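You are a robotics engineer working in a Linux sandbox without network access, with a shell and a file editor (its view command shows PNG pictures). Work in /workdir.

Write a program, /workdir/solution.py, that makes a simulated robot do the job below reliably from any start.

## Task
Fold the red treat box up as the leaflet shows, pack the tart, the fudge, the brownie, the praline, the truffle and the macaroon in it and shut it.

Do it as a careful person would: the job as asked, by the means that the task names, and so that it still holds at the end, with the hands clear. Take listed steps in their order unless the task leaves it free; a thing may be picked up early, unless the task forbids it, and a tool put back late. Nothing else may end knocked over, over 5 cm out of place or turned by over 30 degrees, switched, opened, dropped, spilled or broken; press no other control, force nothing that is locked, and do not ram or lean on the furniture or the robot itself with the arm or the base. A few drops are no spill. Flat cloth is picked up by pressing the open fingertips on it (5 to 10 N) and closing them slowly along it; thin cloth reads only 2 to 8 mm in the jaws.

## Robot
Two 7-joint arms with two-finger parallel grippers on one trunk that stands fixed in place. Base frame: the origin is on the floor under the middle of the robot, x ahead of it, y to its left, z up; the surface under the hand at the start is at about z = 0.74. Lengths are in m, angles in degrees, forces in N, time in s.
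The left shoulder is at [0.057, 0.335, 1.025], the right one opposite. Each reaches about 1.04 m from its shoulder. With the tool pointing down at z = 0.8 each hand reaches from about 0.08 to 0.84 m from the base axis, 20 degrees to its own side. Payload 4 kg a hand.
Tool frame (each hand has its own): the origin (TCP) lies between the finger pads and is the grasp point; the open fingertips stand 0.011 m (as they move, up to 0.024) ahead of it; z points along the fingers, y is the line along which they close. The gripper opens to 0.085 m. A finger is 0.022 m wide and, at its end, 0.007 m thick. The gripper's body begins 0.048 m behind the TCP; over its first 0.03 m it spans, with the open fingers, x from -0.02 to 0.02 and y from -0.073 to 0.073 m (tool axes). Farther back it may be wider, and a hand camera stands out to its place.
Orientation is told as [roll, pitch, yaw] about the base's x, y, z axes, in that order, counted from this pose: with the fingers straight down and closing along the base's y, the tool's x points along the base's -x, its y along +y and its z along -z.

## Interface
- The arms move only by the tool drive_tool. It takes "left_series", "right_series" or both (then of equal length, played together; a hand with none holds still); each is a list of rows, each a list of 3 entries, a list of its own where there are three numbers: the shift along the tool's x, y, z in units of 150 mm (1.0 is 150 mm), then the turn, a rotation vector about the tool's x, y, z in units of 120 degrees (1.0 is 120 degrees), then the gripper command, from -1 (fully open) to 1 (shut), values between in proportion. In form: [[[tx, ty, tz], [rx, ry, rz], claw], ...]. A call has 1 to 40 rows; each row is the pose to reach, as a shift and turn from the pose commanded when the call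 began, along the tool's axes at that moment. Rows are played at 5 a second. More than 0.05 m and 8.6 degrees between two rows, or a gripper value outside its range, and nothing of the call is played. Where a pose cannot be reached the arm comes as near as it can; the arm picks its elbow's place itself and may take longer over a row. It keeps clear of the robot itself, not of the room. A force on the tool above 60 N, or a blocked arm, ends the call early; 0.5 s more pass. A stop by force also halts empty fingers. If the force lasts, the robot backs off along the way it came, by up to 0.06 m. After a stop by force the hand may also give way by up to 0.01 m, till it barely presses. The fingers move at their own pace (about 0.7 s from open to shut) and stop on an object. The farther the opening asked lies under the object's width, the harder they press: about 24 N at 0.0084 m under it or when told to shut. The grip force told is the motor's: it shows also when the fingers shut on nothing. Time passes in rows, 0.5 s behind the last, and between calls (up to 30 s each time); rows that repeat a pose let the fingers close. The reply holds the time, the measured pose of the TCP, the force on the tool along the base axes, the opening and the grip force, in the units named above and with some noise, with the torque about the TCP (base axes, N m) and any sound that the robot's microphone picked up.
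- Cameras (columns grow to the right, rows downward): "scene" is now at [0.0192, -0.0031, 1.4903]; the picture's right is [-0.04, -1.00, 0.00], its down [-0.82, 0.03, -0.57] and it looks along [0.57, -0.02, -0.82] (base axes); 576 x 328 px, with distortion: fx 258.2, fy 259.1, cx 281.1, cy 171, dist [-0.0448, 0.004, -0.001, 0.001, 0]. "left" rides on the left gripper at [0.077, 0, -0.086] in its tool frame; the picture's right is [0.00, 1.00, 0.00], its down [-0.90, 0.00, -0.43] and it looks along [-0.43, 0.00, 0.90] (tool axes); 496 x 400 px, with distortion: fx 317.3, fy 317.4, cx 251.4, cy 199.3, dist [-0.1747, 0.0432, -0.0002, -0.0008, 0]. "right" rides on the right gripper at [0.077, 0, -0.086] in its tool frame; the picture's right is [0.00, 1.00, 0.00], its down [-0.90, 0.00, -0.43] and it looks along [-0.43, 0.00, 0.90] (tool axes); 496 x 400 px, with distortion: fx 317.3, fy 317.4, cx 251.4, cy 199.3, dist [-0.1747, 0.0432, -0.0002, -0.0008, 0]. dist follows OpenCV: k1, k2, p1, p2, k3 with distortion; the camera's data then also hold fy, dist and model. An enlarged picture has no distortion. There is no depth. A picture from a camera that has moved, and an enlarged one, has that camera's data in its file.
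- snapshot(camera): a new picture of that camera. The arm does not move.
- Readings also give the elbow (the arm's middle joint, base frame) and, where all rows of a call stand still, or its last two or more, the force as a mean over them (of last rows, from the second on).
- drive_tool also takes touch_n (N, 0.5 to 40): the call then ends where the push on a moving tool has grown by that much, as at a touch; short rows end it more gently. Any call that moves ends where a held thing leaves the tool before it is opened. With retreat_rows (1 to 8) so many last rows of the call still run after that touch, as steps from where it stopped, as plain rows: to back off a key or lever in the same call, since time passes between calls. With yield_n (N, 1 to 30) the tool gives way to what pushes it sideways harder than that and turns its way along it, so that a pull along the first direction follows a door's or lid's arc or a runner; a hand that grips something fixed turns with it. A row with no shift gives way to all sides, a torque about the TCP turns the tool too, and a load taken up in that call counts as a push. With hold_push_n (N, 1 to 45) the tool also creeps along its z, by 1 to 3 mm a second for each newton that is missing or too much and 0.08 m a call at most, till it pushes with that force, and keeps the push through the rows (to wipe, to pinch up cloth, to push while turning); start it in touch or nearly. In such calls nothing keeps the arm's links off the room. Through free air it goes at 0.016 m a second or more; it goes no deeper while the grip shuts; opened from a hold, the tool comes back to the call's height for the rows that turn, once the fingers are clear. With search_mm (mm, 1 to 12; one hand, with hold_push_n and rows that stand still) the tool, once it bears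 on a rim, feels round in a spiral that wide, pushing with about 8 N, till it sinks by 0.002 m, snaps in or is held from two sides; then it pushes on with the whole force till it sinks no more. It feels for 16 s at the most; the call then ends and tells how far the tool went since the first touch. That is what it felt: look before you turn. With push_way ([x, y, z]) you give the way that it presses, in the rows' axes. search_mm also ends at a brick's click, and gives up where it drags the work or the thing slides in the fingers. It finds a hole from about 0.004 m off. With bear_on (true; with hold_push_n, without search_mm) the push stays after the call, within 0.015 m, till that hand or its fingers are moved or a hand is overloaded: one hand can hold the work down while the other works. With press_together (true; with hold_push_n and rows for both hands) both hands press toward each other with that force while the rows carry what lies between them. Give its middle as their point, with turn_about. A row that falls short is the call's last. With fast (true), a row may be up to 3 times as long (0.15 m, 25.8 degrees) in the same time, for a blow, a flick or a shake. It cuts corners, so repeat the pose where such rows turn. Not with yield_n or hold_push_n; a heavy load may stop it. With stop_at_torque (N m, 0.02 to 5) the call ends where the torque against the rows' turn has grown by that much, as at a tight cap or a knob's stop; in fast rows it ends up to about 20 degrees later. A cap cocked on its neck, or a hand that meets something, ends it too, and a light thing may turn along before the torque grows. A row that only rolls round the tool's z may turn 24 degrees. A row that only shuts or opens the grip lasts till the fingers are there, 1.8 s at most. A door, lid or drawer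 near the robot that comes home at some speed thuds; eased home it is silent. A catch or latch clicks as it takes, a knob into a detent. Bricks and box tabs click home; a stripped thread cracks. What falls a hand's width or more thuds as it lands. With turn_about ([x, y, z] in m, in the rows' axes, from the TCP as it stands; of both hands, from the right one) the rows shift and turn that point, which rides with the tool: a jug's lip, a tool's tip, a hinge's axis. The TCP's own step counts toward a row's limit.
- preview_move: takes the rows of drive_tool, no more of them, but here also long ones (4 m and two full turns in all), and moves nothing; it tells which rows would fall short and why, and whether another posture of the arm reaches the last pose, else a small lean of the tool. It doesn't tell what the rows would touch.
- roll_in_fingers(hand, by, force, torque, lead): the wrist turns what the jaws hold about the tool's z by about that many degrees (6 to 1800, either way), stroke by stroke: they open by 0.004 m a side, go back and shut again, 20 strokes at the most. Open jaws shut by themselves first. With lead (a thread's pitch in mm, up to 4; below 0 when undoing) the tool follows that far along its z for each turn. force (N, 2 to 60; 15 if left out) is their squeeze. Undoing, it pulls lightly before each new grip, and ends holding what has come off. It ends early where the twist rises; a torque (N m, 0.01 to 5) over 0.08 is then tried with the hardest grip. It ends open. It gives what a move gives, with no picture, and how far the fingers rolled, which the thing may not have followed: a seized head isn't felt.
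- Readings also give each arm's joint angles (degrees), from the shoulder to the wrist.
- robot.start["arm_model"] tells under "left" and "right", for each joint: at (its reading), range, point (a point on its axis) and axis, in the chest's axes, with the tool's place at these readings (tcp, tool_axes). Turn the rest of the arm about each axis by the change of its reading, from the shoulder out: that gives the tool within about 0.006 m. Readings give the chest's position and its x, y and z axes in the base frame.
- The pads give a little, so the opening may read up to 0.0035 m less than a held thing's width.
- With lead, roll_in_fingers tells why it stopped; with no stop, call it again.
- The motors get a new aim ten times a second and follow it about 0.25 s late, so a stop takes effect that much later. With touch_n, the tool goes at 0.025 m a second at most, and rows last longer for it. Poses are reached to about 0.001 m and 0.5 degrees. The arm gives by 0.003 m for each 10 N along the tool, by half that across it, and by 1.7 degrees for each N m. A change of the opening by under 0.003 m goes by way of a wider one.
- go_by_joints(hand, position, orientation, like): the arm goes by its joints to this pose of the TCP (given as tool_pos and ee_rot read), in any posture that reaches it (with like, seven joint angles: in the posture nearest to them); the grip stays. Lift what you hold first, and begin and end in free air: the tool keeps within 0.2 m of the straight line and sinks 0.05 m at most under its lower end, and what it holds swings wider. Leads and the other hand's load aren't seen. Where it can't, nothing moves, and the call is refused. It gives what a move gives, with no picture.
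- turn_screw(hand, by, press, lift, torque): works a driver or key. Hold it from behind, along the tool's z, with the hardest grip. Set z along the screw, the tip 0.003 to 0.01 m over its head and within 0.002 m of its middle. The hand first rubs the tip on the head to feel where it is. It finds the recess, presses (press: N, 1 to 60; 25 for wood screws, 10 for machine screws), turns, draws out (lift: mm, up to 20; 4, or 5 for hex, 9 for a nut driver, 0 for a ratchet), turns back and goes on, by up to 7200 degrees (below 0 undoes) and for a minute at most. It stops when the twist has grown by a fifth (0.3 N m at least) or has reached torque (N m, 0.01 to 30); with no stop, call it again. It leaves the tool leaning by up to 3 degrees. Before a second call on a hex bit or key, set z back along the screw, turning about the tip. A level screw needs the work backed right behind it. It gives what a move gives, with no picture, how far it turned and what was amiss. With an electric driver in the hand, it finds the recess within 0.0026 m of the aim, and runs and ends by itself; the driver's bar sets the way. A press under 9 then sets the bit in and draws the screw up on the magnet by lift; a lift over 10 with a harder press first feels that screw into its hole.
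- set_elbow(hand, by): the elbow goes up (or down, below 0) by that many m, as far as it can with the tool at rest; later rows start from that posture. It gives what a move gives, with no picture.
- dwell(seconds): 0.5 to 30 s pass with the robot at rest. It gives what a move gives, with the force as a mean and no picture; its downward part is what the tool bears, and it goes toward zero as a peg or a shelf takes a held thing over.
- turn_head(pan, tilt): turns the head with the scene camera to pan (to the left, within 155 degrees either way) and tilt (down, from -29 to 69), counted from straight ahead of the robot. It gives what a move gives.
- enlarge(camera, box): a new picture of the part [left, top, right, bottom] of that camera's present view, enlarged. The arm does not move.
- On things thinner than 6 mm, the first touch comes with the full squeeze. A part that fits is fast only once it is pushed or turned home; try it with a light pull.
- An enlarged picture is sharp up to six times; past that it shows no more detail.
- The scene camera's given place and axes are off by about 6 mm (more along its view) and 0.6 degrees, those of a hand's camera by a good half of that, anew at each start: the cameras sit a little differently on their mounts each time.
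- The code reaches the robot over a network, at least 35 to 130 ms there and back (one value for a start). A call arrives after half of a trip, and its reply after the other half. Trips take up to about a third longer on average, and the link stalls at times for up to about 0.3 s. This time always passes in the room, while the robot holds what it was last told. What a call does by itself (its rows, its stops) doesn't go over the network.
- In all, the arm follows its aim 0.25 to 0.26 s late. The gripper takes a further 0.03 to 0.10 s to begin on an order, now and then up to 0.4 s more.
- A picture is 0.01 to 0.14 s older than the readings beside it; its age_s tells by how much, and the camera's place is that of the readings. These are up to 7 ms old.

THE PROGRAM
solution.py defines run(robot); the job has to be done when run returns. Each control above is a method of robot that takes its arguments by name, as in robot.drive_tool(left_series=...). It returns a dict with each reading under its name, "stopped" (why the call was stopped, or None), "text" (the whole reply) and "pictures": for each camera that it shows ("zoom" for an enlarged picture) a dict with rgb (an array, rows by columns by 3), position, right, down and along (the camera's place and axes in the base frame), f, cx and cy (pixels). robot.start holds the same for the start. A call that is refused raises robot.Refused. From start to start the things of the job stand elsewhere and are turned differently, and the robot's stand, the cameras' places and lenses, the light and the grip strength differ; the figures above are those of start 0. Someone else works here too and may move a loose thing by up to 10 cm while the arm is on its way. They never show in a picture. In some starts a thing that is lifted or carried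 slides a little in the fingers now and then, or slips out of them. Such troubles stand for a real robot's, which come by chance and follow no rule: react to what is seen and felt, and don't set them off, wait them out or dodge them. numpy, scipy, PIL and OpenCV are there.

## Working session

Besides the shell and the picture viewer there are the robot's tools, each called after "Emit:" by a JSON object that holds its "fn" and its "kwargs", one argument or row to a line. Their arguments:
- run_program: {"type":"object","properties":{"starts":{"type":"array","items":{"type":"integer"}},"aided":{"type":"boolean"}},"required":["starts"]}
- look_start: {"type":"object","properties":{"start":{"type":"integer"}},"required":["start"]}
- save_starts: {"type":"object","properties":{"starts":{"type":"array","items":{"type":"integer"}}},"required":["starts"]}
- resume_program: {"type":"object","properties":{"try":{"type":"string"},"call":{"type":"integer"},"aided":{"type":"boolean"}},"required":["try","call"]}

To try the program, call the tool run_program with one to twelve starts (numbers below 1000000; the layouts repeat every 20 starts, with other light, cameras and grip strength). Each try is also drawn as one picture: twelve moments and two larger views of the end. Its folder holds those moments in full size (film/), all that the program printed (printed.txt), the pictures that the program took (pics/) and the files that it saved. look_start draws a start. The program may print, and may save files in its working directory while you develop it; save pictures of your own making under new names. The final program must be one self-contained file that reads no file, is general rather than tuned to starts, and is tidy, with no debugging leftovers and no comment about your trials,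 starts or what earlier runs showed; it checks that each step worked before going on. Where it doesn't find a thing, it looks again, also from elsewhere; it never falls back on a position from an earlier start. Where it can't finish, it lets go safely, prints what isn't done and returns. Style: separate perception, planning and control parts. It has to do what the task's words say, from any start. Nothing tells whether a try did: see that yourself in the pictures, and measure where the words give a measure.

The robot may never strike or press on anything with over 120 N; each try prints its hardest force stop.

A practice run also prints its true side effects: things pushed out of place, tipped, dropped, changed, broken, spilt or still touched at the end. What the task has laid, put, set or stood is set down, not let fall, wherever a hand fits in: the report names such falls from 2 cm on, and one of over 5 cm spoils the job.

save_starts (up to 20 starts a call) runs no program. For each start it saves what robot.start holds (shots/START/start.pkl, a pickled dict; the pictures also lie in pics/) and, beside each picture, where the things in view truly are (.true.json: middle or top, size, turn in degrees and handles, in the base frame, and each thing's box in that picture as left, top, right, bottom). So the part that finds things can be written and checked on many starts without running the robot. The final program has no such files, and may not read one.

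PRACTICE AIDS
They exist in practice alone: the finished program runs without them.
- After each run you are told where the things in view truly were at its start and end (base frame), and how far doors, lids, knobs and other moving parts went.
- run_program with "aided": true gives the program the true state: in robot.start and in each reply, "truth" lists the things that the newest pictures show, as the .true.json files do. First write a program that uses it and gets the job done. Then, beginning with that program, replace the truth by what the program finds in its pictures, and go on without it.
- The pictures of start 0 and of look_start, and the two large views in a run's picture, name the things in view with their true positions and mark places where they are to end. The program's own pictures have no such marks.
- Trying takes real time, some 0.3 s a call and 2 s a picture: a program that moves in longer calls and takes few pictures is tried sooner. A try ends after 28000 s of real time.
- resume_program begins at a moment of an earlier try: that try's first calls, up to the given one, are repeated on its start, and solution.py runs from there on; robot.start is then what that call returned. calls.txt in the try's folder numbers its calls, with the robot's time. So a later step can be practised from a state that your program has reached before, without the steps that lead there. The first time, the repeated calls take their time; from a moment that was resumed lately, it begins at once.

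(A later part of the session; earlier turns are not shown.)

```bash
cd /workdir; cat src/d_planning.py src/e_control.py
```

```text
# ======================================================================================
# Planning (box axes, unless a Frame or Pose is returned)
# ======================================================================================

LID = LID_FOLD - FLAP_FOLD
BEST_PLACE = vec(0.47, -0.17)
WRISTS_APART = 0.2


def lean_in_reach(hand, frame, points, lean=(0, 0), ease=(1.0, 1.0), others=()):
    """The lean nearest to the wished one at which a hand reaches these points and keeps off the other hand's poses.

    ease weighs a change along x and y.
    """
    extra = np.stack(np.meshgrid(*[np.arange(-30.0, 31.0)] * 2), axis=-1).reshape(-1, 2)
    tilts = np.radians(extra + lean)
    size = np.linalg.norm(tilts, axis=1, keepdims=True)
    ups = frame.way(np.hstack([tilts * np.sinc(size / np.pi), np.cos(size)]))
    wrists = frame.point(np.atleast_2d(points))[:, None] + ups * (WRIST_TO_TCP + tip_reach(0))
    spans = np.linalg.norm(wrists - SHOULDER[hand], axis=-1)
    misses = np.abs(spans - np.clip(spans, *WRIST_RANGE)).max(axis=0)
    for other in others:
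        misses += np.maximum(WRISTS_APART - np.linalg.norm(wrists - other.wrist, axis=-1), 0).max(axis=0) / 5
    return extra[np.argmin(misses * 5000 + np.linalg.norm(extra / ease, axis=1))] + lean


def bearable(hand, pose):
    """How hard an arm can bear down at a pose; stretched out, it gives too much."""
    return float(np.interp(norm((pose.tip - SHOULDER[hand])[:2]), [0.6, 0.79, 0.87, 0.93], [32, 27, 20, 17]))


def tip_droop(lean):
    """How much lower than its middle a leaning fingertip's corner is."""
    return HALF_FINGER * sind(abs(lean[0])) + 0.0075 * sind(abs(lean[1]))


def choose_work_place(table, frame):
    """Where the blank lies on the table, in reach of both hands and with room for them; None if it lies well."""
    needs = [(*point[:2], 0.012) for panel in PANELS.values() for point in panel.rim[::12]]
    needs += [(-0.163, 0.03, 0.010), (0.0, 0.232, 0.024), (0.18, 0.15, 0.005)]
    needs = np.array(needs + [(0.215, y, 0.008) for y in np.linspace(-0.28, 0.06, 6)])

    def costs(places, yaw):
        spots = places[:, None] + needs[:, :2] @ turn(UP, yaw)[:2, :2].T
        crowding = np.maximum(needs[:, 2] - table.room(spots), 0).max(axis=1)
        return (crowding / 0.003) ** 2 + np.sum(((places - BEST_PLACE) / 0.05) ** 2, axis=1) + (wrap(yaw) / 3) ** 2

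    places = np.stack(np.meshgrid(np.arange(0.36, 0.63, 0.005), np.arange(-0.42, -0.04, 0.01)), axis=-1).reshape(-1, 2)
    options = {yaw: costs(places, yaw) for yaw in (-6, -3, 0, 3, 6)}
    yaw = min(options, key=lambda yaw: options[yaw].min())
    if costs(frame.origin[None, :2], frame.yaw)[0] < options[yaw].min() + 2.0:
        return None
    return Frame([*places[options[yaw].argmin()], frame.origin[2]], yaw)


def drag_path(frame, goal):
    """Places that take the blank back from the treats and to the goal, and a little past it for the fingers' slip."""
    drawn_back = Frame(frame.point([0, min(0.0, frame.local(goal.origin)[1]) / 2, 0]), frame.yaw)
    past = Frame(goal.origin, frame.yaw + 1.2 * wrap(goal.yaw - frame.yaw))
    return [frame, drawn_back] + [drawn_back.towards(past, share) for share in np.linspace(0, 1, 7)[1:]]


def slide_forward(table, frame):
    """The shift that brings the lid within the left hand's reach and leaves room to take the treats."""
    wished = max(0.0, np.interp(frame.origin[0], [0.39, 0.50], [-0.20, -0.06]) - frame.origin[1])
    shifts = np.stack(np.meshgrid(np.arange(-0.02, 0.031, 0.005), np.arange(0, wished + 0.001, 0.005), [0.0]), axis=-1).reshape(-1, 3)
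    costs = ((wished - shifts[:, 1]) / 0.025) ** 2 + (shifts[:, 0] / 0.012) ** 2
    tray = [(x, y, 0) for x in np.linspace(-HALF_WIDTH, HALF_WIDTH, 9) for y in np.linspace(-0.03, HALF_DEPTH, 6)]
    for spots, room in ((tray, 0.048), ([(-0.15, -0.24, 0), (0.205, -0.24, 0)], 0.008)):
        costs += (np.maximum(room - table.room(frame.point(shifts[:, None] + spots)), 0).max(axis=1) / 0.005) ** 2
    return frame.way(shifts[costs.argmin()])


class Flap:
    """A panel whose parent lies flat, and the fingertip's places when folding it up."""

    def __init__(self, name, along):
        panel = PANELS[name]
        self.out, self.length = panel.out, panel.length
        self.fold = self.out * (panel.corners[0] @ self.out) + np.abs(np.cross(self.out, UP)) * along
        self.yaw = 180 if abs(self.out[0]) > 0.5 else 90

    def beside(self, gap, height):
        return self.fold + self.out * (self.length + HALF_FINGER + gap) + UP * height

    def behind(self, angle):
        """Against the panel's outer face, near its free edge, when it stands at that angle."""
        if angle < 90:
            out, up = self.length * cosd(angle), max(0.001, self.length * sind(angle) - 0.013)
        else:
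            out, up = (self.length - 0.013) * vec(cosd(angle), sind(angle))
        return (self.fold + self.out * (out + HALF_FINGER + CARD / 2 * sind(angle))
                + UP * (up + CARD / 2 * (1 - min(0, cosd(angle)))))

    def lean(self, frame, points, wish=(0, 0)):
        return lean_in_reach("right", frame, points, wish, ease=1 - 0.8 * np.abs(self.out[:2]))

    def creasing(self, frame, angle):
        """The right hand's way under the raised panel and over with it."""
        points = [self.beside(0.008, 0.014), self.beside(0.004, 0.003)] + [self.behind(a) for a in np.linspace(15, angle, 10)]
        way, lean = [], vec(0, 0)
        for point in points:
            lean = self.lean(frame, [point], 0.7 * lean) if way[1:] else self.lean(frame, points[:2])
            way.append(frame.pose(point + UP * tip_droop(lean) / 2, self.yaw, lean))
        return way


def behind_ear(frame, hand, sx, sy, angle, lean):
    """The fingertip low on the outer face of an ear that is turned in by that angle."""
    normal = vec(sx * cosd(angle), sy * sind(angle), 0)
    spot = vec(sx * (HALF_WIDTH + 0.001 - 0.042 * sind(angle)), sy * (EAR_FOLD + 0.042 * cosd(angle)),
               0.008 + 0.006 * sind(max(angle, 0)))
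    spot += normal * (CARD / 2 + HALF_FINGER * abs(cosd(angle)) + 0.0075 * abs(sind(angle)))
    return frame.pose(spot, lean=lean_in_reach(hand, frame, spot, lean + 10 * normal[:2], 1 - 0.7 * np.abs(normal[:2])))


def lean_along_front(frame):
    """How far the left hand has to lean along the front wall to reach its foot."""
    return lean_in_reach("left", frame, [0, 0.085, 0.01], ease=(1.0, 0.01))[0]


def astride_front(frame, inner, outer, height, lean=0):
    """The jaws astride the front wall, their tips at these distances from the box's middle, the inner one so high."""
    along, opening = lean_along_front(frame), max(0.0, outer - inner) / cosd(lean)
    height += HALF_FINGER * sind(abs(along)) / 2 - opening / 2 * sind(lean)
    return frame.pose([0, (inner + outer) / 2, height], lean=(along, lean), opening=opening)


def holding_flap(frame, rise, opening, depth=0.025):
    """The jaws astride the lid's flap, the back wall and the lid being raised as one by that angle."""
    end = vec(0, -HALF_DEPTH, CARD / 2) + (WALL + LID) * vec(0, -cosd(rise), sind(rise))
    spot = end + (PANELS["flap"].length - depth) * vec(0, -cosd(rise + 82), sind(rise + 82))
    return frame.pose(spot, lean=(0, rise * 0.85 - 8), opening=opening)


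LID_LEAN, WALL_LEAN = 35, 45


def behind_lid(frame, height):
    """The leaning finger clear of the open lid's end."""
    return frame.pose([0, -0.39, height], 90, (0, -LID_LEAN))


def under_lid_end(frame, rise):
    """The leaning finger under the lid's end, the back wall and the lid being raised as one."""
    end = vec(0, -HALF_DEPTH, CARD / 2) + (WALL + LID) * vec(0, -cosd(rise), sind(rise))
    spot = end + 0.025 * vec(0, sind(LID_LEAN), -cosd(LID_LEAN)) - 0.0125 * vec(0, cosd(LID_LEAN), sind(LID_LEAN))
    return frame.pose(spot, 90, (0, -LID_LEAN))


def on_lid(frame, swing, radius, lean=LID_LEAN):
    """The fingertip on the lid's outer face, so far from its fold; swing is 90 upright and 180 shut."""
    rise = min(swing, 90)
    fold = vec(0, -HALF_DEPTH - WALL * cosd(rise), CARD / 2 + WALL * sind(rise))
    gap = CARD / 2 + HALF_FINGER * abs(sind(swing + lean))
    spot = fold + radius * vec(0, -cosd(swing), sind(swing)) - gap * vec(0, sind(swing), cosd(swing))
    return frame.pose(spot, 90, (0, -lean))


def down_behind_lid(frame):
    """The finger's way up with the lid's end, and down behind the lid to the foot of the back wall."""
    way = [under_lid_end(frame, rise) for rise in (22, 30, 38, 48, 58)]
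    way += [on_lid(frame, *stage) for stage in ((65, 0.158), (72, 0.12, WALL_LEAN), (72, 0.05, WALL_LEAN))]
    return way + [frame.pose([0, -0.154, 0.045], 90, (0, -WALL_LEAN))]


def against_back_wall(frame):
    """The finger's way that turns the back wall upright."""
    return [frame.pose([0, y, z], 90, (0, -WALL_LEAN)) for y, z in ((-0.154, 0.02), (-0.135, 0.025), (-0.118, 0.033), (-0.104, 0.037))]


FINGER = [(0.0, 0.0075, 0.011), (0.007, 0.013, 0.0135), (0.022, 0.014, 0.0135), (0.036, 0.022, 0.0195),
          (0.044, 0.027, 0.0195), (0.051, 0.0315, 0.0195), (0.07, 0.0315, 0.0195)]  # up from its tip, thickness, half width
HAND_BODY = [(0.108, 0.097, -0.025), (0.108, 0.097, 0.025), (0.109, -0.055, -0.03), (0.109, -0.055, 0.03),
             (0.2, 0.05, 0), (0.2, -0.05, 0), (0.33, 0.06, 0), (0.33, -0.06, 0)]  # up from the fingertips, x, y
TAKING_PLAY, LEAVING_PLAY = 0.014, 0.006  # by which the jaws stand wider than a treat
WALL_IN_JAWS = -0.03  # counts as the clearance of a grasp that would take the box along
CARRY_LOW, CARRY_HIGH = 0.04, 0.076
OVER_WALLS, OVER_LID = 0.09, 0.22
BESIDE_LID = 0.17


def passing_height(frame, start, end):
    """How high the fingertips have to pass from one point to another while the lid stands open."""
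    x, y, _ = frame.local(np.linspace(start, end, 20)).T
    return OVER_LID if np.any((np.abs(x) < BESIDE_LID + 0.03) & (y < -0.1)) else OVER_WALLS


def clearance(points, frame, others):
    """How far points are from the walls of the open box, from its lid and from other pieces."""
    x, y, z = np.moveaxis(frame.local(points), -1, 0)
    walls = np.abs(np.maximum(np.abs(x) - HALF_WIDTH, np.abs(y + 0.002) - 0.092)) - CARD
    lid = np.max([np.abs(x) - HALF_WIDTH, y + 0.115, -0.33 - y, z + 0.75 * y + 0.012], axis=0)
    return np.min([np.maximum(walls, z - WALL - CARD), lid] + [piece.distance(points) for piece in others], axis=0)


def straddles_wall(frame, place, opening):
    """Whether jaws that stand so wide about a place would have a wall of the box between them."""
    ends = frame.local(place.point([[0, -opening / 2, 0], [0, opening / 2, 0]]))
    return np.prod(np.abs(ends[:, :2]).max(axis=1) - HALF_WIDTH) < 0


def gripping(place, pitch, opening):
    """The jaws round a treat, closing along y of its place, the wrist leaning back by the pitch."""
    return place.pose([0, 0, 0.003 + tip_droop((pitch, 0))], lean=(-pitch, 0), opening=opening)


def hand_fit(hand, origins, yaw, pitch, opening):
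    """For a hand gripping at each of these places: points on its outside, and a cost for being out of reach."""
    pose = gripping(Frame(np.zeros(3), yaw), pitch, opening)
    outside = [pose.behind(up, x * half, side * (opening / 2 + thick))
               for up, thick, half in FINGER for x in (-1, 0, 1) for side in (-1, 1)]
    outside += [pose.behind(*corner) for corner in HAND_BODY]
    spans = np.linalg.norm(origins[:, None] + pose.wrist + np.outer([0, CARRY_HIGH], UP) - SHOULDER[hand], axis=-1)
    misses = np.abs(spans - np.clip(spans, *WRIST_RANGE)).max(axis=1)
    return origins[:, None] + outside, (misses / 0.004) ** 2


class Transfer:
    """How a hand takes a piece and where it puts it. It keeps its pitch, so that the treat stays level."""

    PITCHES = [(pitch, pitch) for pitch in (0, 5, -5, 10, -10, 15, 20, 25, 30)]  # at taking and at putting

    def __init__(self, hand, pitches, name, piece, frame, table, others):
        self.hand, self.name, self.treat, self.table = hand, name, piece.treat, table
        self.pitch, self.last_pitch = pitches
        taking, self.grasp, self.span, self.gap = min(self._grasps(piece, frame, others), key=lambda grasp: grasp[0])
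        putting, self.slot = self.find_slot(frame, others)
        self.cost = taking + putting + abs(self.pitch) / 8

    def _grasps(self, piece, frame, others):
        """The ways to take the piece: cost, place, the piece's width between the jaws, and the hand's clearance."""
        treat, table = piece.treat, self.table
        yaws = np.arange(-120, 111, 10) if treat.is_round else wrap(piece.yaw + np.arange(0, 360, 90))
        for yaw in yaws[(yaws >= -120) & (yaws <= 110)]:
            span = treat.size[int(treat.is_round or abs(wrap(yaw - piece.yaw, 180)) < 45)]
            for aside in (0.0, -0.004, 0.004):
                grasp = Frame(Frame(piece.origin, yaw).point([aside, 0, 0]), yaw)
                outside, cost = hand_fit(self.hand, grasp.origin[None], yaw, self.pitch, span + TAKING_PLAY)
                gap = WALL_IN_JAWS if straddles_wall(frame, grasp, span + TAKING_PLAY) else clearance(outside, frame, others).min()
                crowding = max(0.0, 0.012 - gap, 0.015 - table.off_leaflet(outside).min())
                camera_out = max(0.0, -table.support(grasp.point([[0.1, 0, 0]]))[0])
                cost += (crowding / 0.003) ** 2 + (yaw / 70) ** 2 + min(camera_out / 0.02, 2) + abs(aside) / 0.0005
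                yield cost[0] + 12 * (span > treat.width + 0.004), grasp, span, gap

    def find_slot(self, frame, others):
        """The cost and the place of the best room in the box, as near to the treat's own slot as can be."""
        treat = TREATS[self.name]
        shifts = np.stack(np.meshgrid(*[np.arange(-0.12, 0.121, 0.004)] * 2, [0.0]), axis=-1).reshape(-1, 3)
        shifts = shifts[np.abs(treat.slot + shifts)[:, :2].max(axis=1) < 0.081 - treat.size[0] / 2]
        body = np.vstack([treat.outline, (treat.outline + np.roll(treat.outline, 1, axis=0)) / 2, np.zeros(3)])
        origins, options = frame.point(treat.slot + shifts), []
        for turned in (0, -90, 90):
            yaw = frame.yaw + turned
            outside, cost = hand_fit(self.hand, origins, yaw, self.pitch, self.span + LEAVING_PLAY)
            gap = clearance(np.hstack([outside, origins[:, None] + Frame(UP * 0.001, yaw).point(body)]), frame, others).min(axis=1)
            cost += (np.maximum(0.002 - gap, 0) / 0.001) ** 2 + np.linalg.norm(shifts, axis=1) / 0.004 + abs(turned) / 20
            options.append((cost.min(), Piece(self.treat, origins[cost.argmin()], yaw)))
        return min(options, key=lambda option: option[0])

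    def carrying(self, frame, start, opening):
        """The way from a place to over the slot: round the lid, low over the table, higher over the walls."""
        x, y, _ = frame.local(start.origin)
        round_lid = [frame.point([np.copysign(max(abs(x), BESIDE_LID), x), at, 0]) for at in (y, -0.03) if y < -0.1]
        corners = [start.origin, *round_lid, self.slot.origin]
        spots = np.vstack([np.linspace(a, b, 2 + int(norm(b - a) / 0.025)) for a, b in zip(corners, corners[1:])])
        heights = np.interp(np.abs(frame.local(spots)[:, :2]).max(axis=1) - HALF_DEPTH, [0.075, 0.11], [CARRY_HIGH, CARRY_LOW])
        spots[:, 2] = frame.origin[2] + heights - 0.003
        turns = np.linspace((start.yaw, self.pitch), (self.slot.yaw, self.last_pitch), len(spots))
        return [gripping(Frame(spot, yaw), pitch, opening) for spot, (yaw, pitch) in zip(spots, turns)]


class Righting(Transfer):
    """A transfer to bare table on which the hand changes its pitch, to turn a tumbled piece back."""

    PITCHES = [(first, last) for first in range(-30, 46, 15) for last in range(-30, 46, 15) if abs(last - first) >= 30]

    def _strain(self, origins, yaw, pitch):
        """A cost for leaning towards or away from the shoulder rather than across, and for leaning out to the side."""
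        lean = Frame(np.zeros(3), yaw).way([-sind(pitch), 0, 0])
        out = origins[:, :2] - SHOULDER[self.hand][:2]
        radial = out @ lean[:2] / np.linalg.norm(out, axis=1)
        return (radial / 0.25) ** 2 + (np.maximum(np.abs(origins[:, 1] + lean[1] * WRIST_TO_TCP) - 0.38, 0) / 0.008) ** 2

    def _grasps(self, piece, frame, others):
        for cost, grasp, span, gap in super()._grasps(piece, frame, others):
            top = turn(grasp.axes[:, 1], self.pitch - self.last_pitch) @ piece.top
            tilt = np.degrees(np.arctan2(norm(top[:2]), top[2]))
            yield cost + tilt / 4 + self._strain(grasp.origin[None], grasp.yaw, self.pitch)[0], grasp, span, gap

    def find_slot(self, frame, others):
        """The cost and the place of a spot near by where the piece may roll a little."""
        shifts = np.stack(np.meshgrid(*[np.arange(-0.15, 0.151, 0.03)] * 2, [0.0]), axis=-1).reshape(-1, 3)
        origins, options = vec(*self.grasp.origin[:2], frame.origin[2]) + shifts, []
        room = np.min([clearance(origins, frame, others), self.table.support(origins), self.table.off_leaflet(origins)], axis=0)
        for yaw in range(-90, 91, 30):
            outside, cost = hand_fit(self.hand, origins, yaw, self.last_pitch, self.span + LEAVING_PLAY)
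            gap = np.minimum(clearance(outside, frame, others), self.table.off_leaflet(outside)).min(axis=1)
            cost += (np.maximum(np.maximum(0.07 - room, 0.02 - gap), 0) / 0.005) ** 2 + self._strain(origins, yaw, self.last_pitch)
            cost += np.linalg.norm(shifts, axis=1) / 0.06 + abs(yaw - self.grasp.yaw) / 90
            options.append((cost.min(), Piece(self.treat, origins[cost.argmin()], yaw)))
        return min(options, key=lambda option: option[0])


def lies_clear(piece, frame):
    """Whether a piece lies in the box and out of the way of the lid's wings and flap."""
    x, y, _ = frame.local(piece.corners).T
    return np.abs(x).max() < 0.085 and y.min() > -0.095 and y.max() < 0.082



# ======================================================================================
# Control
# ======================================================================================

EASY_POSTURE = [0, 25, 0, 90, 0, 65, 0]


class Hands:
    """Drives the arms along lists of poses and keeps their latest readings."""

    def __init__(self, robot):
        self.robot, self.reply = robot, robot.start
        self.aim, self.clicks = {}, 0
        for hand in SHOULDER:
            width = self.width(hand)
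            self.aim[hand] = self.measured(hand, 0.0 if width < 0.012 else min(width, MAX_OPENING))

    def width(self, hand):
        return self.reply[hand + "_gripper_width"]

    def force(self, hand):
        return np.array(self.reply[hand + "_force"])

    def holds(self, hand, force=0.6):
        return self.reply[hand + "_grip_force"] > force and self.width(hand) > 0.0015

    def measured(self, hand, opening):
        axes = Rotation.from_euler("xyz", self.reply[hand + "_ee_rot"], degrees=True).as_matrix() @ TOOL_DOWN
        return Pose(np.array(self.reply[hand + "_tool_pos"]) + axes[:, 2] * tip_reach(opening), axes, opening)

    def balls(self):
        """Balls (middle and radius) that together cover both arms."""
        balls = []
        for hand, pose in self.aim.items():
            half, elbow = self.width(hand) / 2, np.array(self.reply[hand + "_elbow"])
            finger = [(0.008, half + 0.006, 0.015), (0.024, half + 0.007, 0.016), (0.04, half + 0.01, 0.019),
                      (0.06, half + 0.017, 0.023), (0.085, half / 2 + 0.032, 0.031)]
            balls += [(*pose.behind(up, y=side * out), radius) for up, out, radius in finger for side in (-1, 1)]
            balls.append((*pose.behind(0.128, x=0.072), 0.036))
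            for a, b in ((pose.behind(0.135), pose.wrist), (pose.wrist, elbow), (elbow, SHOULDER[hand])):
                balls += [(*middle, 0.064) for middle in np.linspace(a, b, 7)]
        return balls

    def _steps(self, hand, way, step):
        a, steps = self.aim[hand], []
        for b in way:
            spin = Rotation.from_matrix(a.axes.T @ b.axes).as_rotvec()
            length = max(norm(b.tip - a.tip), norm(b.tcp - a.tcp))
            only_rolls = length < 1e-5 and norm(spin[:2]) < 1e-5
            count = max(1, int(np.ceil(max(length / step, np.degrees(norm(spin)) / (22 if only_rolls else 8.3)))))
            for t in np.arange(1, count + 1) / count:
                steps.append(Pose(a.tip + (b.tip - a.tip) * t, a.axes @ Rotation.from_rotvec(spin * t).as_matrix(),
                                  a.opening + (b.opening - a.opening) * t))
            a = b
        return steps

    def _rows(self, hand, poses):
        a = self.aim[hand]
        return [[(a.axes.T @ (p.tcp - a.tcp) / 0.15).tolist(),
                 (np.degrees(Rotation.from_matrix(a.axes.T @ p.axes).as_rotvec()) / 120).tolist(),
                 float(np.clip(1 - 2 * p.opening / MAX_OPENING, -1, 1))] for p in poses]

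    def move(self, step=0.045, push=None, slack=0.015, **options):
        """Take the hands named left= and right= through their poses; tell whether the move was cut short.

        Poses count from where a hand is measured to be, so a load that it bears is carried along.
        push is a force to keep up on the way, slack how far a hand may end from its last pose.
        """
        ways = {hand: self._steps(hand, options.pop(hand), step) for hand in SHOULDER if hand in options}
        count = max(map(len, ways.values()))
        ways = {hand: way + way[-1:] * (count - len(way)) for hand, way in ways.items()}
        if push is not None:
            options.update(hold_push_n=round(norm(push), 2), push_way=(unit(push) @ self.aim[next(iter(ways))].axes).tolist())
        for first in range(0, count, 40):
            part = {hand: way[first:first + 40] for hand, way in ways.items()}
            rows = {hand + "_series": self._rows(hand, way) for hand, way in part.items()}
            try:
                self.reply = self.robot.drive_tool(**rows, **options)
            except self.robot.Refused as refusal:
                raise Failure("a move was refused: %s" % refusal)
            stopped = self.reply["stopped"]
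            self._update({hand: way[-1] for hand, way in part.items()}, stopped)
            if stopped and "touch_n" not in options and "held thing left" not in stopped:
                raise (Blocked if "blocked" in stopped else Failure)(stopped)
            if stopped:
                return True
            for hand, way in part.items():
                if push is None and norm(self.aim[hand].tip - way[-1].tip) > slack:
                    raise Failure("the %s hand did not get where it was sent" % hand)
        return False

    def _update(self, sent, stopped):
        self.clicks += sum(line.count("click") for line in self.reply["text"].splitlines() if line.startswith("heard"))
        for hand in SHOULDER:
            last = sent.get(hand, self.aim[hand])
            now = self.measured(hand, last.opening)
            astray = norm(now.axes - last.axes) > 0.04 and norm(self.force(hand)) < 2.5
            self.aim[hand] = now if astray or (stopped and hand in sent) else Pose(now.tip, last.axes, last.opening)

    def call(self, control, **arguments):
        """Use one of the robot's controls that leave the tools where they are."""
        with suppress(self.robot.Refused):
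            self.reply = getattr(self.robot, control)(**arguments)
            self._update({}, None)

    def swing(self, hand, pose):
        """Go to a pose in free air, into the posture with the elbow up."""
        orientation = Rotation.from_matrix(pose.axes @ TOOL_DOWN).as_euler("xyz", degrees=True)
        try:
            self.reply = self.robot.go_by_joints(hand=hand, position=pose.tcp.tolist(),
                                                 orientation=orientation.tolist(), like=EASY_POSTURE)
            self._update({hand: pose.opened(self.aim[hand].opening)}, self.reply["stopped"])
        except self.robot.Refused:
            halfway = turn(UP, -90 if hand == "left" else 90) @ pose.axes
            self.move(**{hand: [Pose(pose.tip, halfway), pose]})
            self.call("set_elbow", hand=hand, by=0.2)

    def elbow_juts(self, hand, pose):
        """Whether an elbow that is swung outward as now would stand out at the robot's side with the hand at a pose."""
        shoulder = SHOULDER[hand]
        outward = unit(np.cross(UP, self.aim[hand].wrist - shoulder)) * np.sign(shoulder[1])
        swung = (self.reply[hand + "_elbow"] - shoulder) @ outward
        return swung > 0.05 and pose.wrist[1] / shoulder[1] > 0.3

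    def settle(self, hand, pose, tolerance=0.001, tries=2, limit=25.0):
        """Bring a hand that gives way to a light load exactly to a pose."""
        for _ in range(tries):
            if norm(self.aim[hand].tip - pose.tip) > tolerance and norm(self.force(hand)) < limit:
                self.move(**{hand: [pose] * 2}, slack=0.03)

    def touch(self, hand, shift, force=2.0):
        """Move until the tool meets something; tell whether it did."""
        return self.move(**{hand: [self.aim[hand].moved(shift)]}, touch_n=force)

    def press(self, forces, tolerance=2.5, tries=4):
        """Bear on the work with these forces (by hand), making use of the arms' give."""
        for _ in range(tries):
            ways = {}
            for hand, force in forces.items():
                miss = force + self.force(hand)
                if norm(miss) > tolerance:
                    shift = (miss - self.inward(hand) * miss[2] * SPRAWL) * GIVE
                    ways[hand] = [self.aim[hand].moved(shift * share) for share in (0.35, 0.7, 1.0, 1.0)]
            if not ways:
                return
            self.move(**ways, slack=0.05)

    def ease_off(self, *hands):
        self.press({hand: np.zeros(3) for hand in hands}, tolerance=4.0)

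    def inward(self, hand):
        """The level way from a hand to its shoulder."""
        return unit((SHOULDER[hand] - self.aim[hand].tip) * vec(1, 1, 0))
```

```bash
cd /workdir; sed -n 1,380p src/f_job.py
```

```text
# ======================================================================================
# The job
# ======================================================================================

REST = {"left": (0.40, 0.29, 0.27), "right": (0.36, -0.55, 0.27)}
DRAG_FORCE = 18.0
SHUT_WITHIN = 150e-6  # m2 of card that may show outside the outline of a shut box
MOST_RIGHTINGS = 6
FRONT = ("front wall", "wall top", "inner wall")


class Job:
    def __init__(self, robot):
        self.hands = Hands(robot)
        self.eyes = Eyes(robot, self.hands)
        self.box = Box(Frame([0.5, -0.15, ROUGH_TABLE_HEIGHT], 0))
        self.table = None
        self.treats = dict.fromkeys(TREATS)  # each as it was last seen
        self.released = {}  # each as it last left the hand
        self.fallen = set()  # those that may lie any way up
        self.rightings = 0

    @property
    def frame(self):
        return self.box.frame

    # ---------------------------------------------------------------- means

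    def survey(self, search=None, *hands):
        """Look at the box; what is packed in it goes along if it has moved."""
        packed, before = self.packed(), self.frame
        self.box = self.eyes.survey(self.box, search or {}, hands)
        self.treats.update({name: piece.carried(before, self.frame) for name, piece in packed.items()})

    def packed(self):
        return {name: piece for name, piece in self.treats.items() if piece and self.box.encloses(piece.origin)}

    def move(self, hand, *poses, **options):
        return self.hands.move(**{hand: list(poses)}, **options)

    def raised(self, pose, height=OVER_WALLS):
        return pose.at_height(max(pose.tip[2], self.frame.origin[2] + height))

    def way_to(self, hand, pose, height=OVER_WALLS):
        """Up, across and down to a pose."""
        return [self.raised(self.hands.aim[hand], height), self.raised(pose, height), pose]

    def travel(self, hand, pose, **options):
        """Go to a pose over all that is in the way, the elbow kept off the room's walls."""
        way = self.way_to(hand, pose, passing_height(self.frame, self.hands.aim[hand].tip, pose.tip))
        if self.hands.elbow_juts(hand, pose):
            self.move(hand, way[0], **options)
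            self.hands.call("set_elbow", hand=hand, by=0.2)
        self.move(hand, *way, **options)

    def rest_pose(self, hand):
        return Frame([0, 0, self.frame.origin[2]], 0).pose(REST[hand])

    def hold(self, hand, spot, lean, others=()):
        """Set a fingertip on a flat part of the box, to press it to the table."""
        for _ in range(7):
            tip = self.frame.local(self.hands.aim[hand].tip)
            tilt = lean_in_reach(hand, self.frame, [*spot, 0], lean, others=others)
            down = self.frame.pose([*spot, CARD + tip_droop(tilt) - 0.001], lean=tilt)
            if norm(tip[:2] - spot) > 0.015 or tip[2] > OVER_WALLS + 0.01:
                self.move(hand, *self.way_to(hand, self.raised(down)))
                self.survey(None, hand)
            elif tip[2] > 0.025:
                self.move(hand, self.raised(down), down.moved(UP * 0.01), down)
                self.survey()
            else:
                return
        raise Failure("the box does not keep still")

    def bear(self, hand, sideways=(0, 0), most=32.0):
        """Bear down with the holding hand, leaning against a push that is to come."""
        force = min(most, bearable(hand, self.hands.aim[hand]))
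        try:
            self.hands.press({hand: self.frame.way([*sideways, -force])})
            self.move(hand, self.hands.aim[hand], push=-UP * force, bear_on=True)
        except Blocked:
            if force < 15:
                raise
            self.bear(hand, sideways, force - 3)

    def let_go(self, hand):
        self.hands.ease_off(hand)
        self.move(hand, self.hands.aim[hand].moved(UP * 0.015), self.raised(self.hands.aim[hand]), slack=0.04)

    def withdraw(self):
        """Let go of the work and bring both hands to rest."""
        hands = self.hands
        for hand in REST:
            with suppress(Failure):
                hands.ease_off(hand)
                if hands.holds(hand):
                    self.move(hand, *[hands.aim[hand].opened(min(hands.width(hand) + 0.02, MAX_OPENING))] * 3, slack=0.04)
            with suppress(Failure):
                pose, rest = hands.aim[hand], self.rest_pose(hand)
                back = pose.moved(-0.04 * pose.axes[:, 2])
                self.move(hand, back, self.raised(back), slack=0.1)
                if hands.elbow_juts(hand, rest):
                    hands.call("set_elbow", hand=hand, by=0.2)
                self.move(hand, self.raised(hands.aim[hand], REST[hand][2]), rest, slack=0.1)

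    def attempt(self, step, folds):
        """Do a step. Where it fails: let go, see how the box and these folds stand, and try again."""
        search = {name: span for name in PANELS for ending, span in folds.items() if name.endswith(ending)}
        failures = []
        while len(failures) < 3:
            try:
                if failures and self.table:
                    self.look_from("left", self.frame.point([0.08, 0.1 + 0.06 * len(failures), 0]), 0.28)
                    self.survey(search, "left")
                return step(self)
            except Failure as failure:
                failures.append(failure)
                self.withdraw()
        raise failures[0]

    # ---------------------------------------------------------------- getting ready

    def find_blank(self):
        hands, eyes = self.hands, self.eyes
        for hand in ("right", "left"):
            hands.swing(hand, self.rest_pose(hand))
        for pan, tilt in ((-4, 57), (-18, 52), (10, 52)):
            hands.call("turn_head", pan=pan, tilt=tilt)
            with suppress(Failure):
                self.box = find_box(eyes.snap("scene"), self.box, 0.35, 180)
                self.box = eyes.calibrate([eyes.zoom_on(self.box)], self.box)
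                self.box = eyes.calibrate(self.look_over_blank(), self.box)
                self.table = Table(eyes.wide, self.box)
                return
            self.withdraw()
        raise Failure("the flat box is not to be seen")

    def look_over_blank(self):
        """Views of the blank from the head and from both hands; the table's height is felt as well."""
        hands, views = self.hands, [self.eyes.zoom_on(self.box)]
        for height, turned in ((0.22, 90), (0.13, 0)):
            poses = {}
            for hand, side, y in (("left", 1, 0.12), ("right", -1, -0.19)):
                lean = lean_in_reach(hand, self.frame, [0, y, height])
                poses[hand] = self.frame.pose([0, y, height], 180 - side * turned - self.frame.yaw, lean)
            hands.move(**{hand: [pose] for hand, pose in poses.items()})
            views += [self.eyes.snap(hand) for hand in poses]
        self.move("right", hands.aim["right"].at_height(self.frame.origin[2] + 0.02))
        if not hands.touch("right", -UP * 0.04):
            raise Failure("the table is not where it seems to be")
        pose = hands.aim["right"]
        height = pose.tip[2] - np.abs(pose.axes[2, :2]) @ (HALF_FINGER, 0.0075) - CARD + 0.0005
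        self.box = Box(Frame([*self.frame.origin[:2], height], self.frame.yaw))
        return views

    def slide_blank(self):
        """Draw the blank with two fingertips to where there is room to fold it."""
        for _ in range(5):
            goal = choose_work_place(self.table, self.frame)
            if goal is None:
                return
            self.drag(goal)
            self.box = self.eyes.locate(self.box, list(PANELS), 0.2)
        if norm(self.frame.origin - goal.origin) > 0.025:
            raise Failure("the blank does not slide")

    def drag(self, goal):
        hands, frame, path = self.hands, self.frame, drag_path(self.frame, goal)
        backs = np.array([[0, y, 0] for y in (-0.28, -0.25, -0.22, -0.19, -0.12)])
        back = backs[np.argmax(np.append(self.table.support(frame.point(backs))[:-1] > 0.04, True))]
        ways = {}
        for hand, spot, side in (("left", vec(0, 0.18, 0), 1), ("right", back, -1)):
            spots = np.array([step.point(spot) for step in path])
            nearest = np.linalg.norm((spots - SHOULDER[hand])[:, :2], axis=1).min()  # close in, the wrist must stay bent
            lean = lean_in_reach(hand, goal, goal.local(spots), (np.interp(nearest, [0.3, 0.42], [4, -8]), 10 * side))
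            spot = spot + UP * (CARD + tip_droop(lean) - 0.001)
            way = [Pose(step.point(spot), goal.tool(180, lean)) for step in path]
            ways[hand] = way + [way[-1].moved(unit(way[-1].tip - way[0].tip + UP * 1e-4) * DRAG_FORCE * GIVE / 2)]
        hands.move(**{hand: self.way_to(hand, way[0], 0.05) for hand, way in ways.items()})
        hands.press({hand: -UP * DRAG_FORCE for hand in ways}, tolerance=4.0)
        hands.move(**{hand: [pose.at_height(hands.aim[hand].tip[2]) for pose in way[1:]] for hand, way in ways.items()},
                   step=0.02, slack=0.04)
        hands.ease_off(*ways)
        hands.move(**{hand: [hands.aim[hand].moved(UP * 0.015), self.raised(hands.aim[hand], 0.12)] for hand in ways},
                   slack=0.04)

    # ---------------------------------------------------------------- folding

    def pry(self, hand, spot, out, yaw, lean, radius, top, push):
        """Raise a flat panel a little by the friction of a fingertip that presses against its edge."""
        hands, inward = self.hands, -self.frame.way(out)
        self.move(hand, *self.way_to(hand, self.frame.pose(spot + UP * (0.005 + tip_droop(lean)), yaw, lean)))
        hands.touch(hand, -UP * 0.008)
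        self.move(hand, *[hands.aim[hand].moved(-UP * min(0.0005 * row, 0.0015)) for row in range(1, 7)], push=inward * push)
        start = hands.aim[hand].moved(UP * max(0.0, hands.force(hand)[2]) * GIVE / 2)
        arc = [start.moved(radius * (inward * (1 - cosd(a)) + UP * sind(a))) for a in np.linspace(0, top, 7)]
        self.move(hand, *arc, push=(inward * cosd(top / 3) - UP * sind(top / 3)) * push)
        start = hands.aim[hand]
        off = -inward * ((spot - self.frame.local(start.tip)) @ out + 0.002)
        self.move(hand, *[start.moved(off * share - UP * 0.006 * share) for share in (0.35, 0.7, 1.0, 1.0)], slack=0.03)

    def crease(self, flap, angle):
        """Fold a panel far over and keep it there, so that it springs back to upright."""
        way, start = flap.creasing(self.frame, angle), self.hands.aim["right"]
        self.move("right", *([way[0].at_height(start.tip[2])] if norm(start.tip - way[0].tip) > 0.02 else []), *way, slack=0.02)
        self.hands.settle("right", way[-1], tries=4)
        self.hands.call("dwell", seconds=5)
        off = [Pose(self.frame.point(flap.fold + flap.out * out + UP * up), way[6].axes) for out, up in ((0.035, 0.05), (0.05, OVER_WALLS))]
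        self.move("right", *way[:-5:-1], *off)

    def fold_up(self, name, pry_along, crease_along, angle, enough):
        """With the left hand holding its parent down, stand a panel up with the right one."""
        flap = Flap(name, pry_along)
        ears = {ear: (-40, 15) for ear, panel in PANELS.items() if panel.parent == name}
        push = 14.0
        for _ in range(7):
            if self.box.angles[name] >= enough:
                return
            if self.box.angles[name] < 8:
                self.bear("left", flap.out[:2] * push / 2)
                self.pry("right", flap.beside(0.006, 0), flap.out, flap.yaw,
                         flap.lean(self.frame, [flap.beside(0.01, 0), flap.behind(45)]), flap.length, 42, push)
                self.survey({name: (0, 45)}, "right")
                push = min(push + 2, 18)
            else:
                self.crease(Flap(name, crease_along), angle)
                self.survey({name: (0, 110), **ears}, "right")
                angle = min(angle + 3, 160)
        if self.box.angles[name] < enough - 4:
            raise Failure("the %s does not stay up" % name)

    def fold_sides(self):
        self.hold("left", (0, 0.058), (-10, 22), Flap("near side", 0.03).creasing(self.frame, 30)
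                  + Flap("near side", -0.04).creasing(self.frame, 150))
        for side in SIDES.values():
            self.fold_up(side + " side", 0.03, -0.04, 154, 84)

    def fold_ear(self, hand, sx, sy, lean=(0, 0)):
        def at(*angles):
            return [behind_ear(self.frame, hand, sx, sy, angle, lean) for angle in angles]

        name = "%s %s ear" % (SIDES[sx], ENDS[sy])
        for last in (162, 166, 170):
            if self.box.angles[name] < 72:
                first = min(-30.0, self.box.angles[name] - 20) if self.box.angles[name] < 40 else self.box.angles[name] - 35
                self.move(hand, *self.way_to(hand, *at(first)), *at(*np.linspace(first, last, 11)[1:]), *at(last))
                self.move(hand, *at(140, 110, 80, 50), self.raised(*at(50)))
                self.survey({SIDES[sx] + " side": (70, 100), name: (-40, 130)}, hand)
        if self.box.angles[name] < 72:
            raise Failure("the %s does not stay in" % name)

    def straighten_side(self, sx):
        """Nudge a side that leans out, since it would lift its ear into the way of the inner wall."""
        name = SIDES[sx] + " side"
        for x in (0.1015, 0.099):
            if self.box.angles[name] >= 88:
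                return
            lean = lean_in_reach("left", self.frame, [sx * 0.125, 0.07, 0.035], (0, 12), (0.4, 1.0))
            x -= sx * 0.021 * np.tan(np.radians(lean[0])) * (sx * lean[0] < 0)
            off, on = (self.frame.pose([sx * out, 0.07, 0.035], lean=lean) for out in (x + 0.023, x))
            self.move("left", *self.way_to("left", off), on, on)
            self.move("left", off, self.raised(off))
            self.survey({name: (70, 100)}, "left")

    def fold_ears(self):
        self.hold("left", (0, 0.058), (-10, 22))
        self.bear("left", most=20.0)
        for sx in (1, -1):
            self.fold_ear("right", sx, -1)
        self.let_go("left")
        self.move("left", self.frame.pose([0, 0.16, 0.1], lean=(0, 10)))
        self.hold("right", (0, -0.056), (0, -20))
        self.bear("right", most=20.0)
        for sx, lean in ((1, (-8, 8)), (-1, (0, 0))):
            self.fold_ear("left", sx, 1, lean)
            self.straighten_side(sx)

    def catch_front(self):
        """Pry the end of the inner wall off the table."""
        end = PANELS["inner wall"].corners[2, 1]
        for push in (14.0, 15.0, 16.5, 18.0):
            self.bear("right", (0, push / 2))
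            self.pry("left", vec(0, end + HALF_FINGER + 0.006, 0), vec(0, 1, 0), 270, (0, 0), 0.06, 48, push)
            self.box = self.box.folded(dict.fromkeys(FRONT, 0.0))
            self.survey({"front wall": (0, 15), "wall top": (0, 15), "inner wall": (-10, 30)}, "left")
            if self.box.point("inner wall", [0, end, 0])[2] - self.frame.origin[2] > 0.009:
                return
        raise Failure("the front wall does not come off the table")

    def raise_front(self):
        """Stand the front wall up from under the inner wall's end, and open the jaws over the top."""
        def at(angle, roll=90, lag=0.018):
            spot = [0, HALF_DEPTH + 0.108 * cosd(angle) + 0.0105 + (90 - roll) * 0.00006, max(0.003, 0.112 * sind(angle) - lag)]
            return self.frame.pose(spot, 180 + roll, lean_in_reach("left", self.frame, spot, ease=(1.0, 0.7)))

        self.move("left", self.frame.pose([0, 0.231, 0.02], 270), self.frame.pose([0, 0.2245, 0.003], 270),
                  *[at(angle) for angle in (11, 15, 20, 26, 32, 40, 48, 56)],
                  at(64, 65, 0.022), at(72, 40, 0.027), at(79, 15, 0.032), at(84, 0, 0.036))
        self.fork((0.105, 0.112, 0.090, 12), (0.087, 0.108, 0.092, 20), (0.073, 0.105, 0.083, 20), (0.065, 0.104, 0.072, 22))

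    def raise_front_again(self):
        """Stand up a front wall that has sprung back half way, the open jaws reaching over its top."""
        stages = [(0.053 + 0.05 * cosd(angle), 0.102 + 0.05 * cosd(angle), 0.034 + 0.047 * sind(angle), 35)
                  for angle in np.linspace(self.box.angles["front wall"] - 25, 90, 6)]
        self.move("left", *self.way_to("left", astride_front(self.frame, *stages[0])))
        self.fork(*stages)

    def fork(self, *stages):
        """Take the jaws through places astride the front wall; the card's slipping on them is no reason to stop."""
        way = [astride_front(self.frame, *stage) for stage in stages]
        with suppress(Blocked):
            if not self.move("left", *way, slack=0.025):
                return
        self.move("left", way[-1], way[-1], slack=0.025)

    def roll_inner_wall(self):
        """Turn the inner wall over the ears with the jaws as a fork, and pinch it to them."""
        self.box = self.box.folded({"wall top": 40.0, "inner wall": 70.0})  # as far as they spring back if let go
        for stage in ((0.0685, 0.102, 0.0625, 22), (0.073, 0.101, 0.056, 22), (0.076, 0.1005, 0.050, 22),
                      (0.078, 0.0995, 0.044, 20), (0.077, 0.0995, 0.036, 14)):
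            self.fork(stage, stage)
        self.fork((0.0715, 0.0985, 0.028, 8), (0.0665, 0.0985, 0.020, 3), (0.0645, 0.0985, 0.016))
        self.fork((0.0685, 0.098, 0.011), (0.0725, 0.098, 0.011))
        self.fork((0.0785, 0.0975, 0.011), *[(0.0895, 0.0895, 0.012)] * 4)
        for _ in range(4):
            if self.hands.width("left") > 0.012:
                self.move("left", *[self.hands.aim["left"].moved(self.frame.way([0, 0.004, 0.002]))] * 3, slack=0.025)
        if self.hands.width("left") > 0.016:
            raise Failure("the inner wall does not go down behind the ears")

    def press_tabs_home(self):
        """Lean the pinching hand along the wall and press on the wall's top with the palm, the pinch barely holding."""
        hands, frame = self.hands, self.frame
        loose = min(hands.width("left"), 0.0095) - 0.001
        leaning, on_wall = (frame.pose([0, 0.0915, height], lean=(lean, 0), opening=loose)
                            for height, lean in ((0.016, min(lean_along_front(frame), -15)), (0.022, -40)))
        self.move("left", *[hands.aim["left"].opened(loose)] * 3, leaning, on_wall, on_wall, slack=0.03)
        for force, evened in ((30, 1), (38, 1), (45, 0.5), (45, 0), (45, 1), (45, 0.5)):
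            if hands.clicks < 2:
                way = unit(hands.inward("left") * vec(0.5, 1, 0) * SPRAWL * evened - UP)
                with suppress(Blocked):
                    self.move("left", *[hands.aim["left"]] * 7, push=way * force)
        hands.ease_off("left")
        if hands.clicks < 2:
            raise Failure("the inner wall's tabs do not click home")
        self.box = self.box.folded({"front wall": 90.0, "wall top": 82.0, "inner wall": 98.0,
                                    "near front ear": 90.0, "far front ear": 90.0})

    def slide_tray(self):
        """Draw the tray along by its pinched front wall, and let go of it."""
        hands = self.hands
        self.move("left", *[hands.aim["left"].opened(0.0)] * 3, slack=0.03)
        self.let_go("right")
        self.survey()
        shift = slide_forward(self.table, self.frame)
        self.move("left", hands.aim["left"].moved(shift), step=0.02)
        self.box = Box(Frame(self.frame.origin + shift, self.frame.yaw), self.box.angles)
        opened = hands.aim["left"].opened(0.03)
        self.move("left", opened, opened, opened.moved(UP * 0.005), slack=0.03)
        hands.move(left=[self.raised(opened, 0.14)], right=[self.frame.pose([-0.1, -0.34, 0.1])])
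        hands.swing("left", self.frame.pose([0, 0.03, 0.14], lean=lean_in_reach("left", self.frame, [0, 0.03, 0.14], (-10, 10))))

    def fold_front(self):
        if self.hands.clicks < 2:
            self.hold("right", (0, -0.056), (0, -20))
            if self.box.angles["front wall"] < 25:
                self.catch_front()
                self.raise_front()
            else:
                self.bear("right")
                self.raise_front_again()
            self.roll_inner_wall()
            self.press_tabs_home()
            self.slide_tray()

    def fold_wings(self):
        self.hold("left", (0, -0.2), (-10, 22), Flap("near wing", -0.24).creasing(self.frame, 145))
        for side in SIDES.values():
            self.fold_up(side + " wing", -0.24, -0.29, 154, 86)
        self.move("right", self.frame.pose([0.1, -0.35, 0.1]))
```

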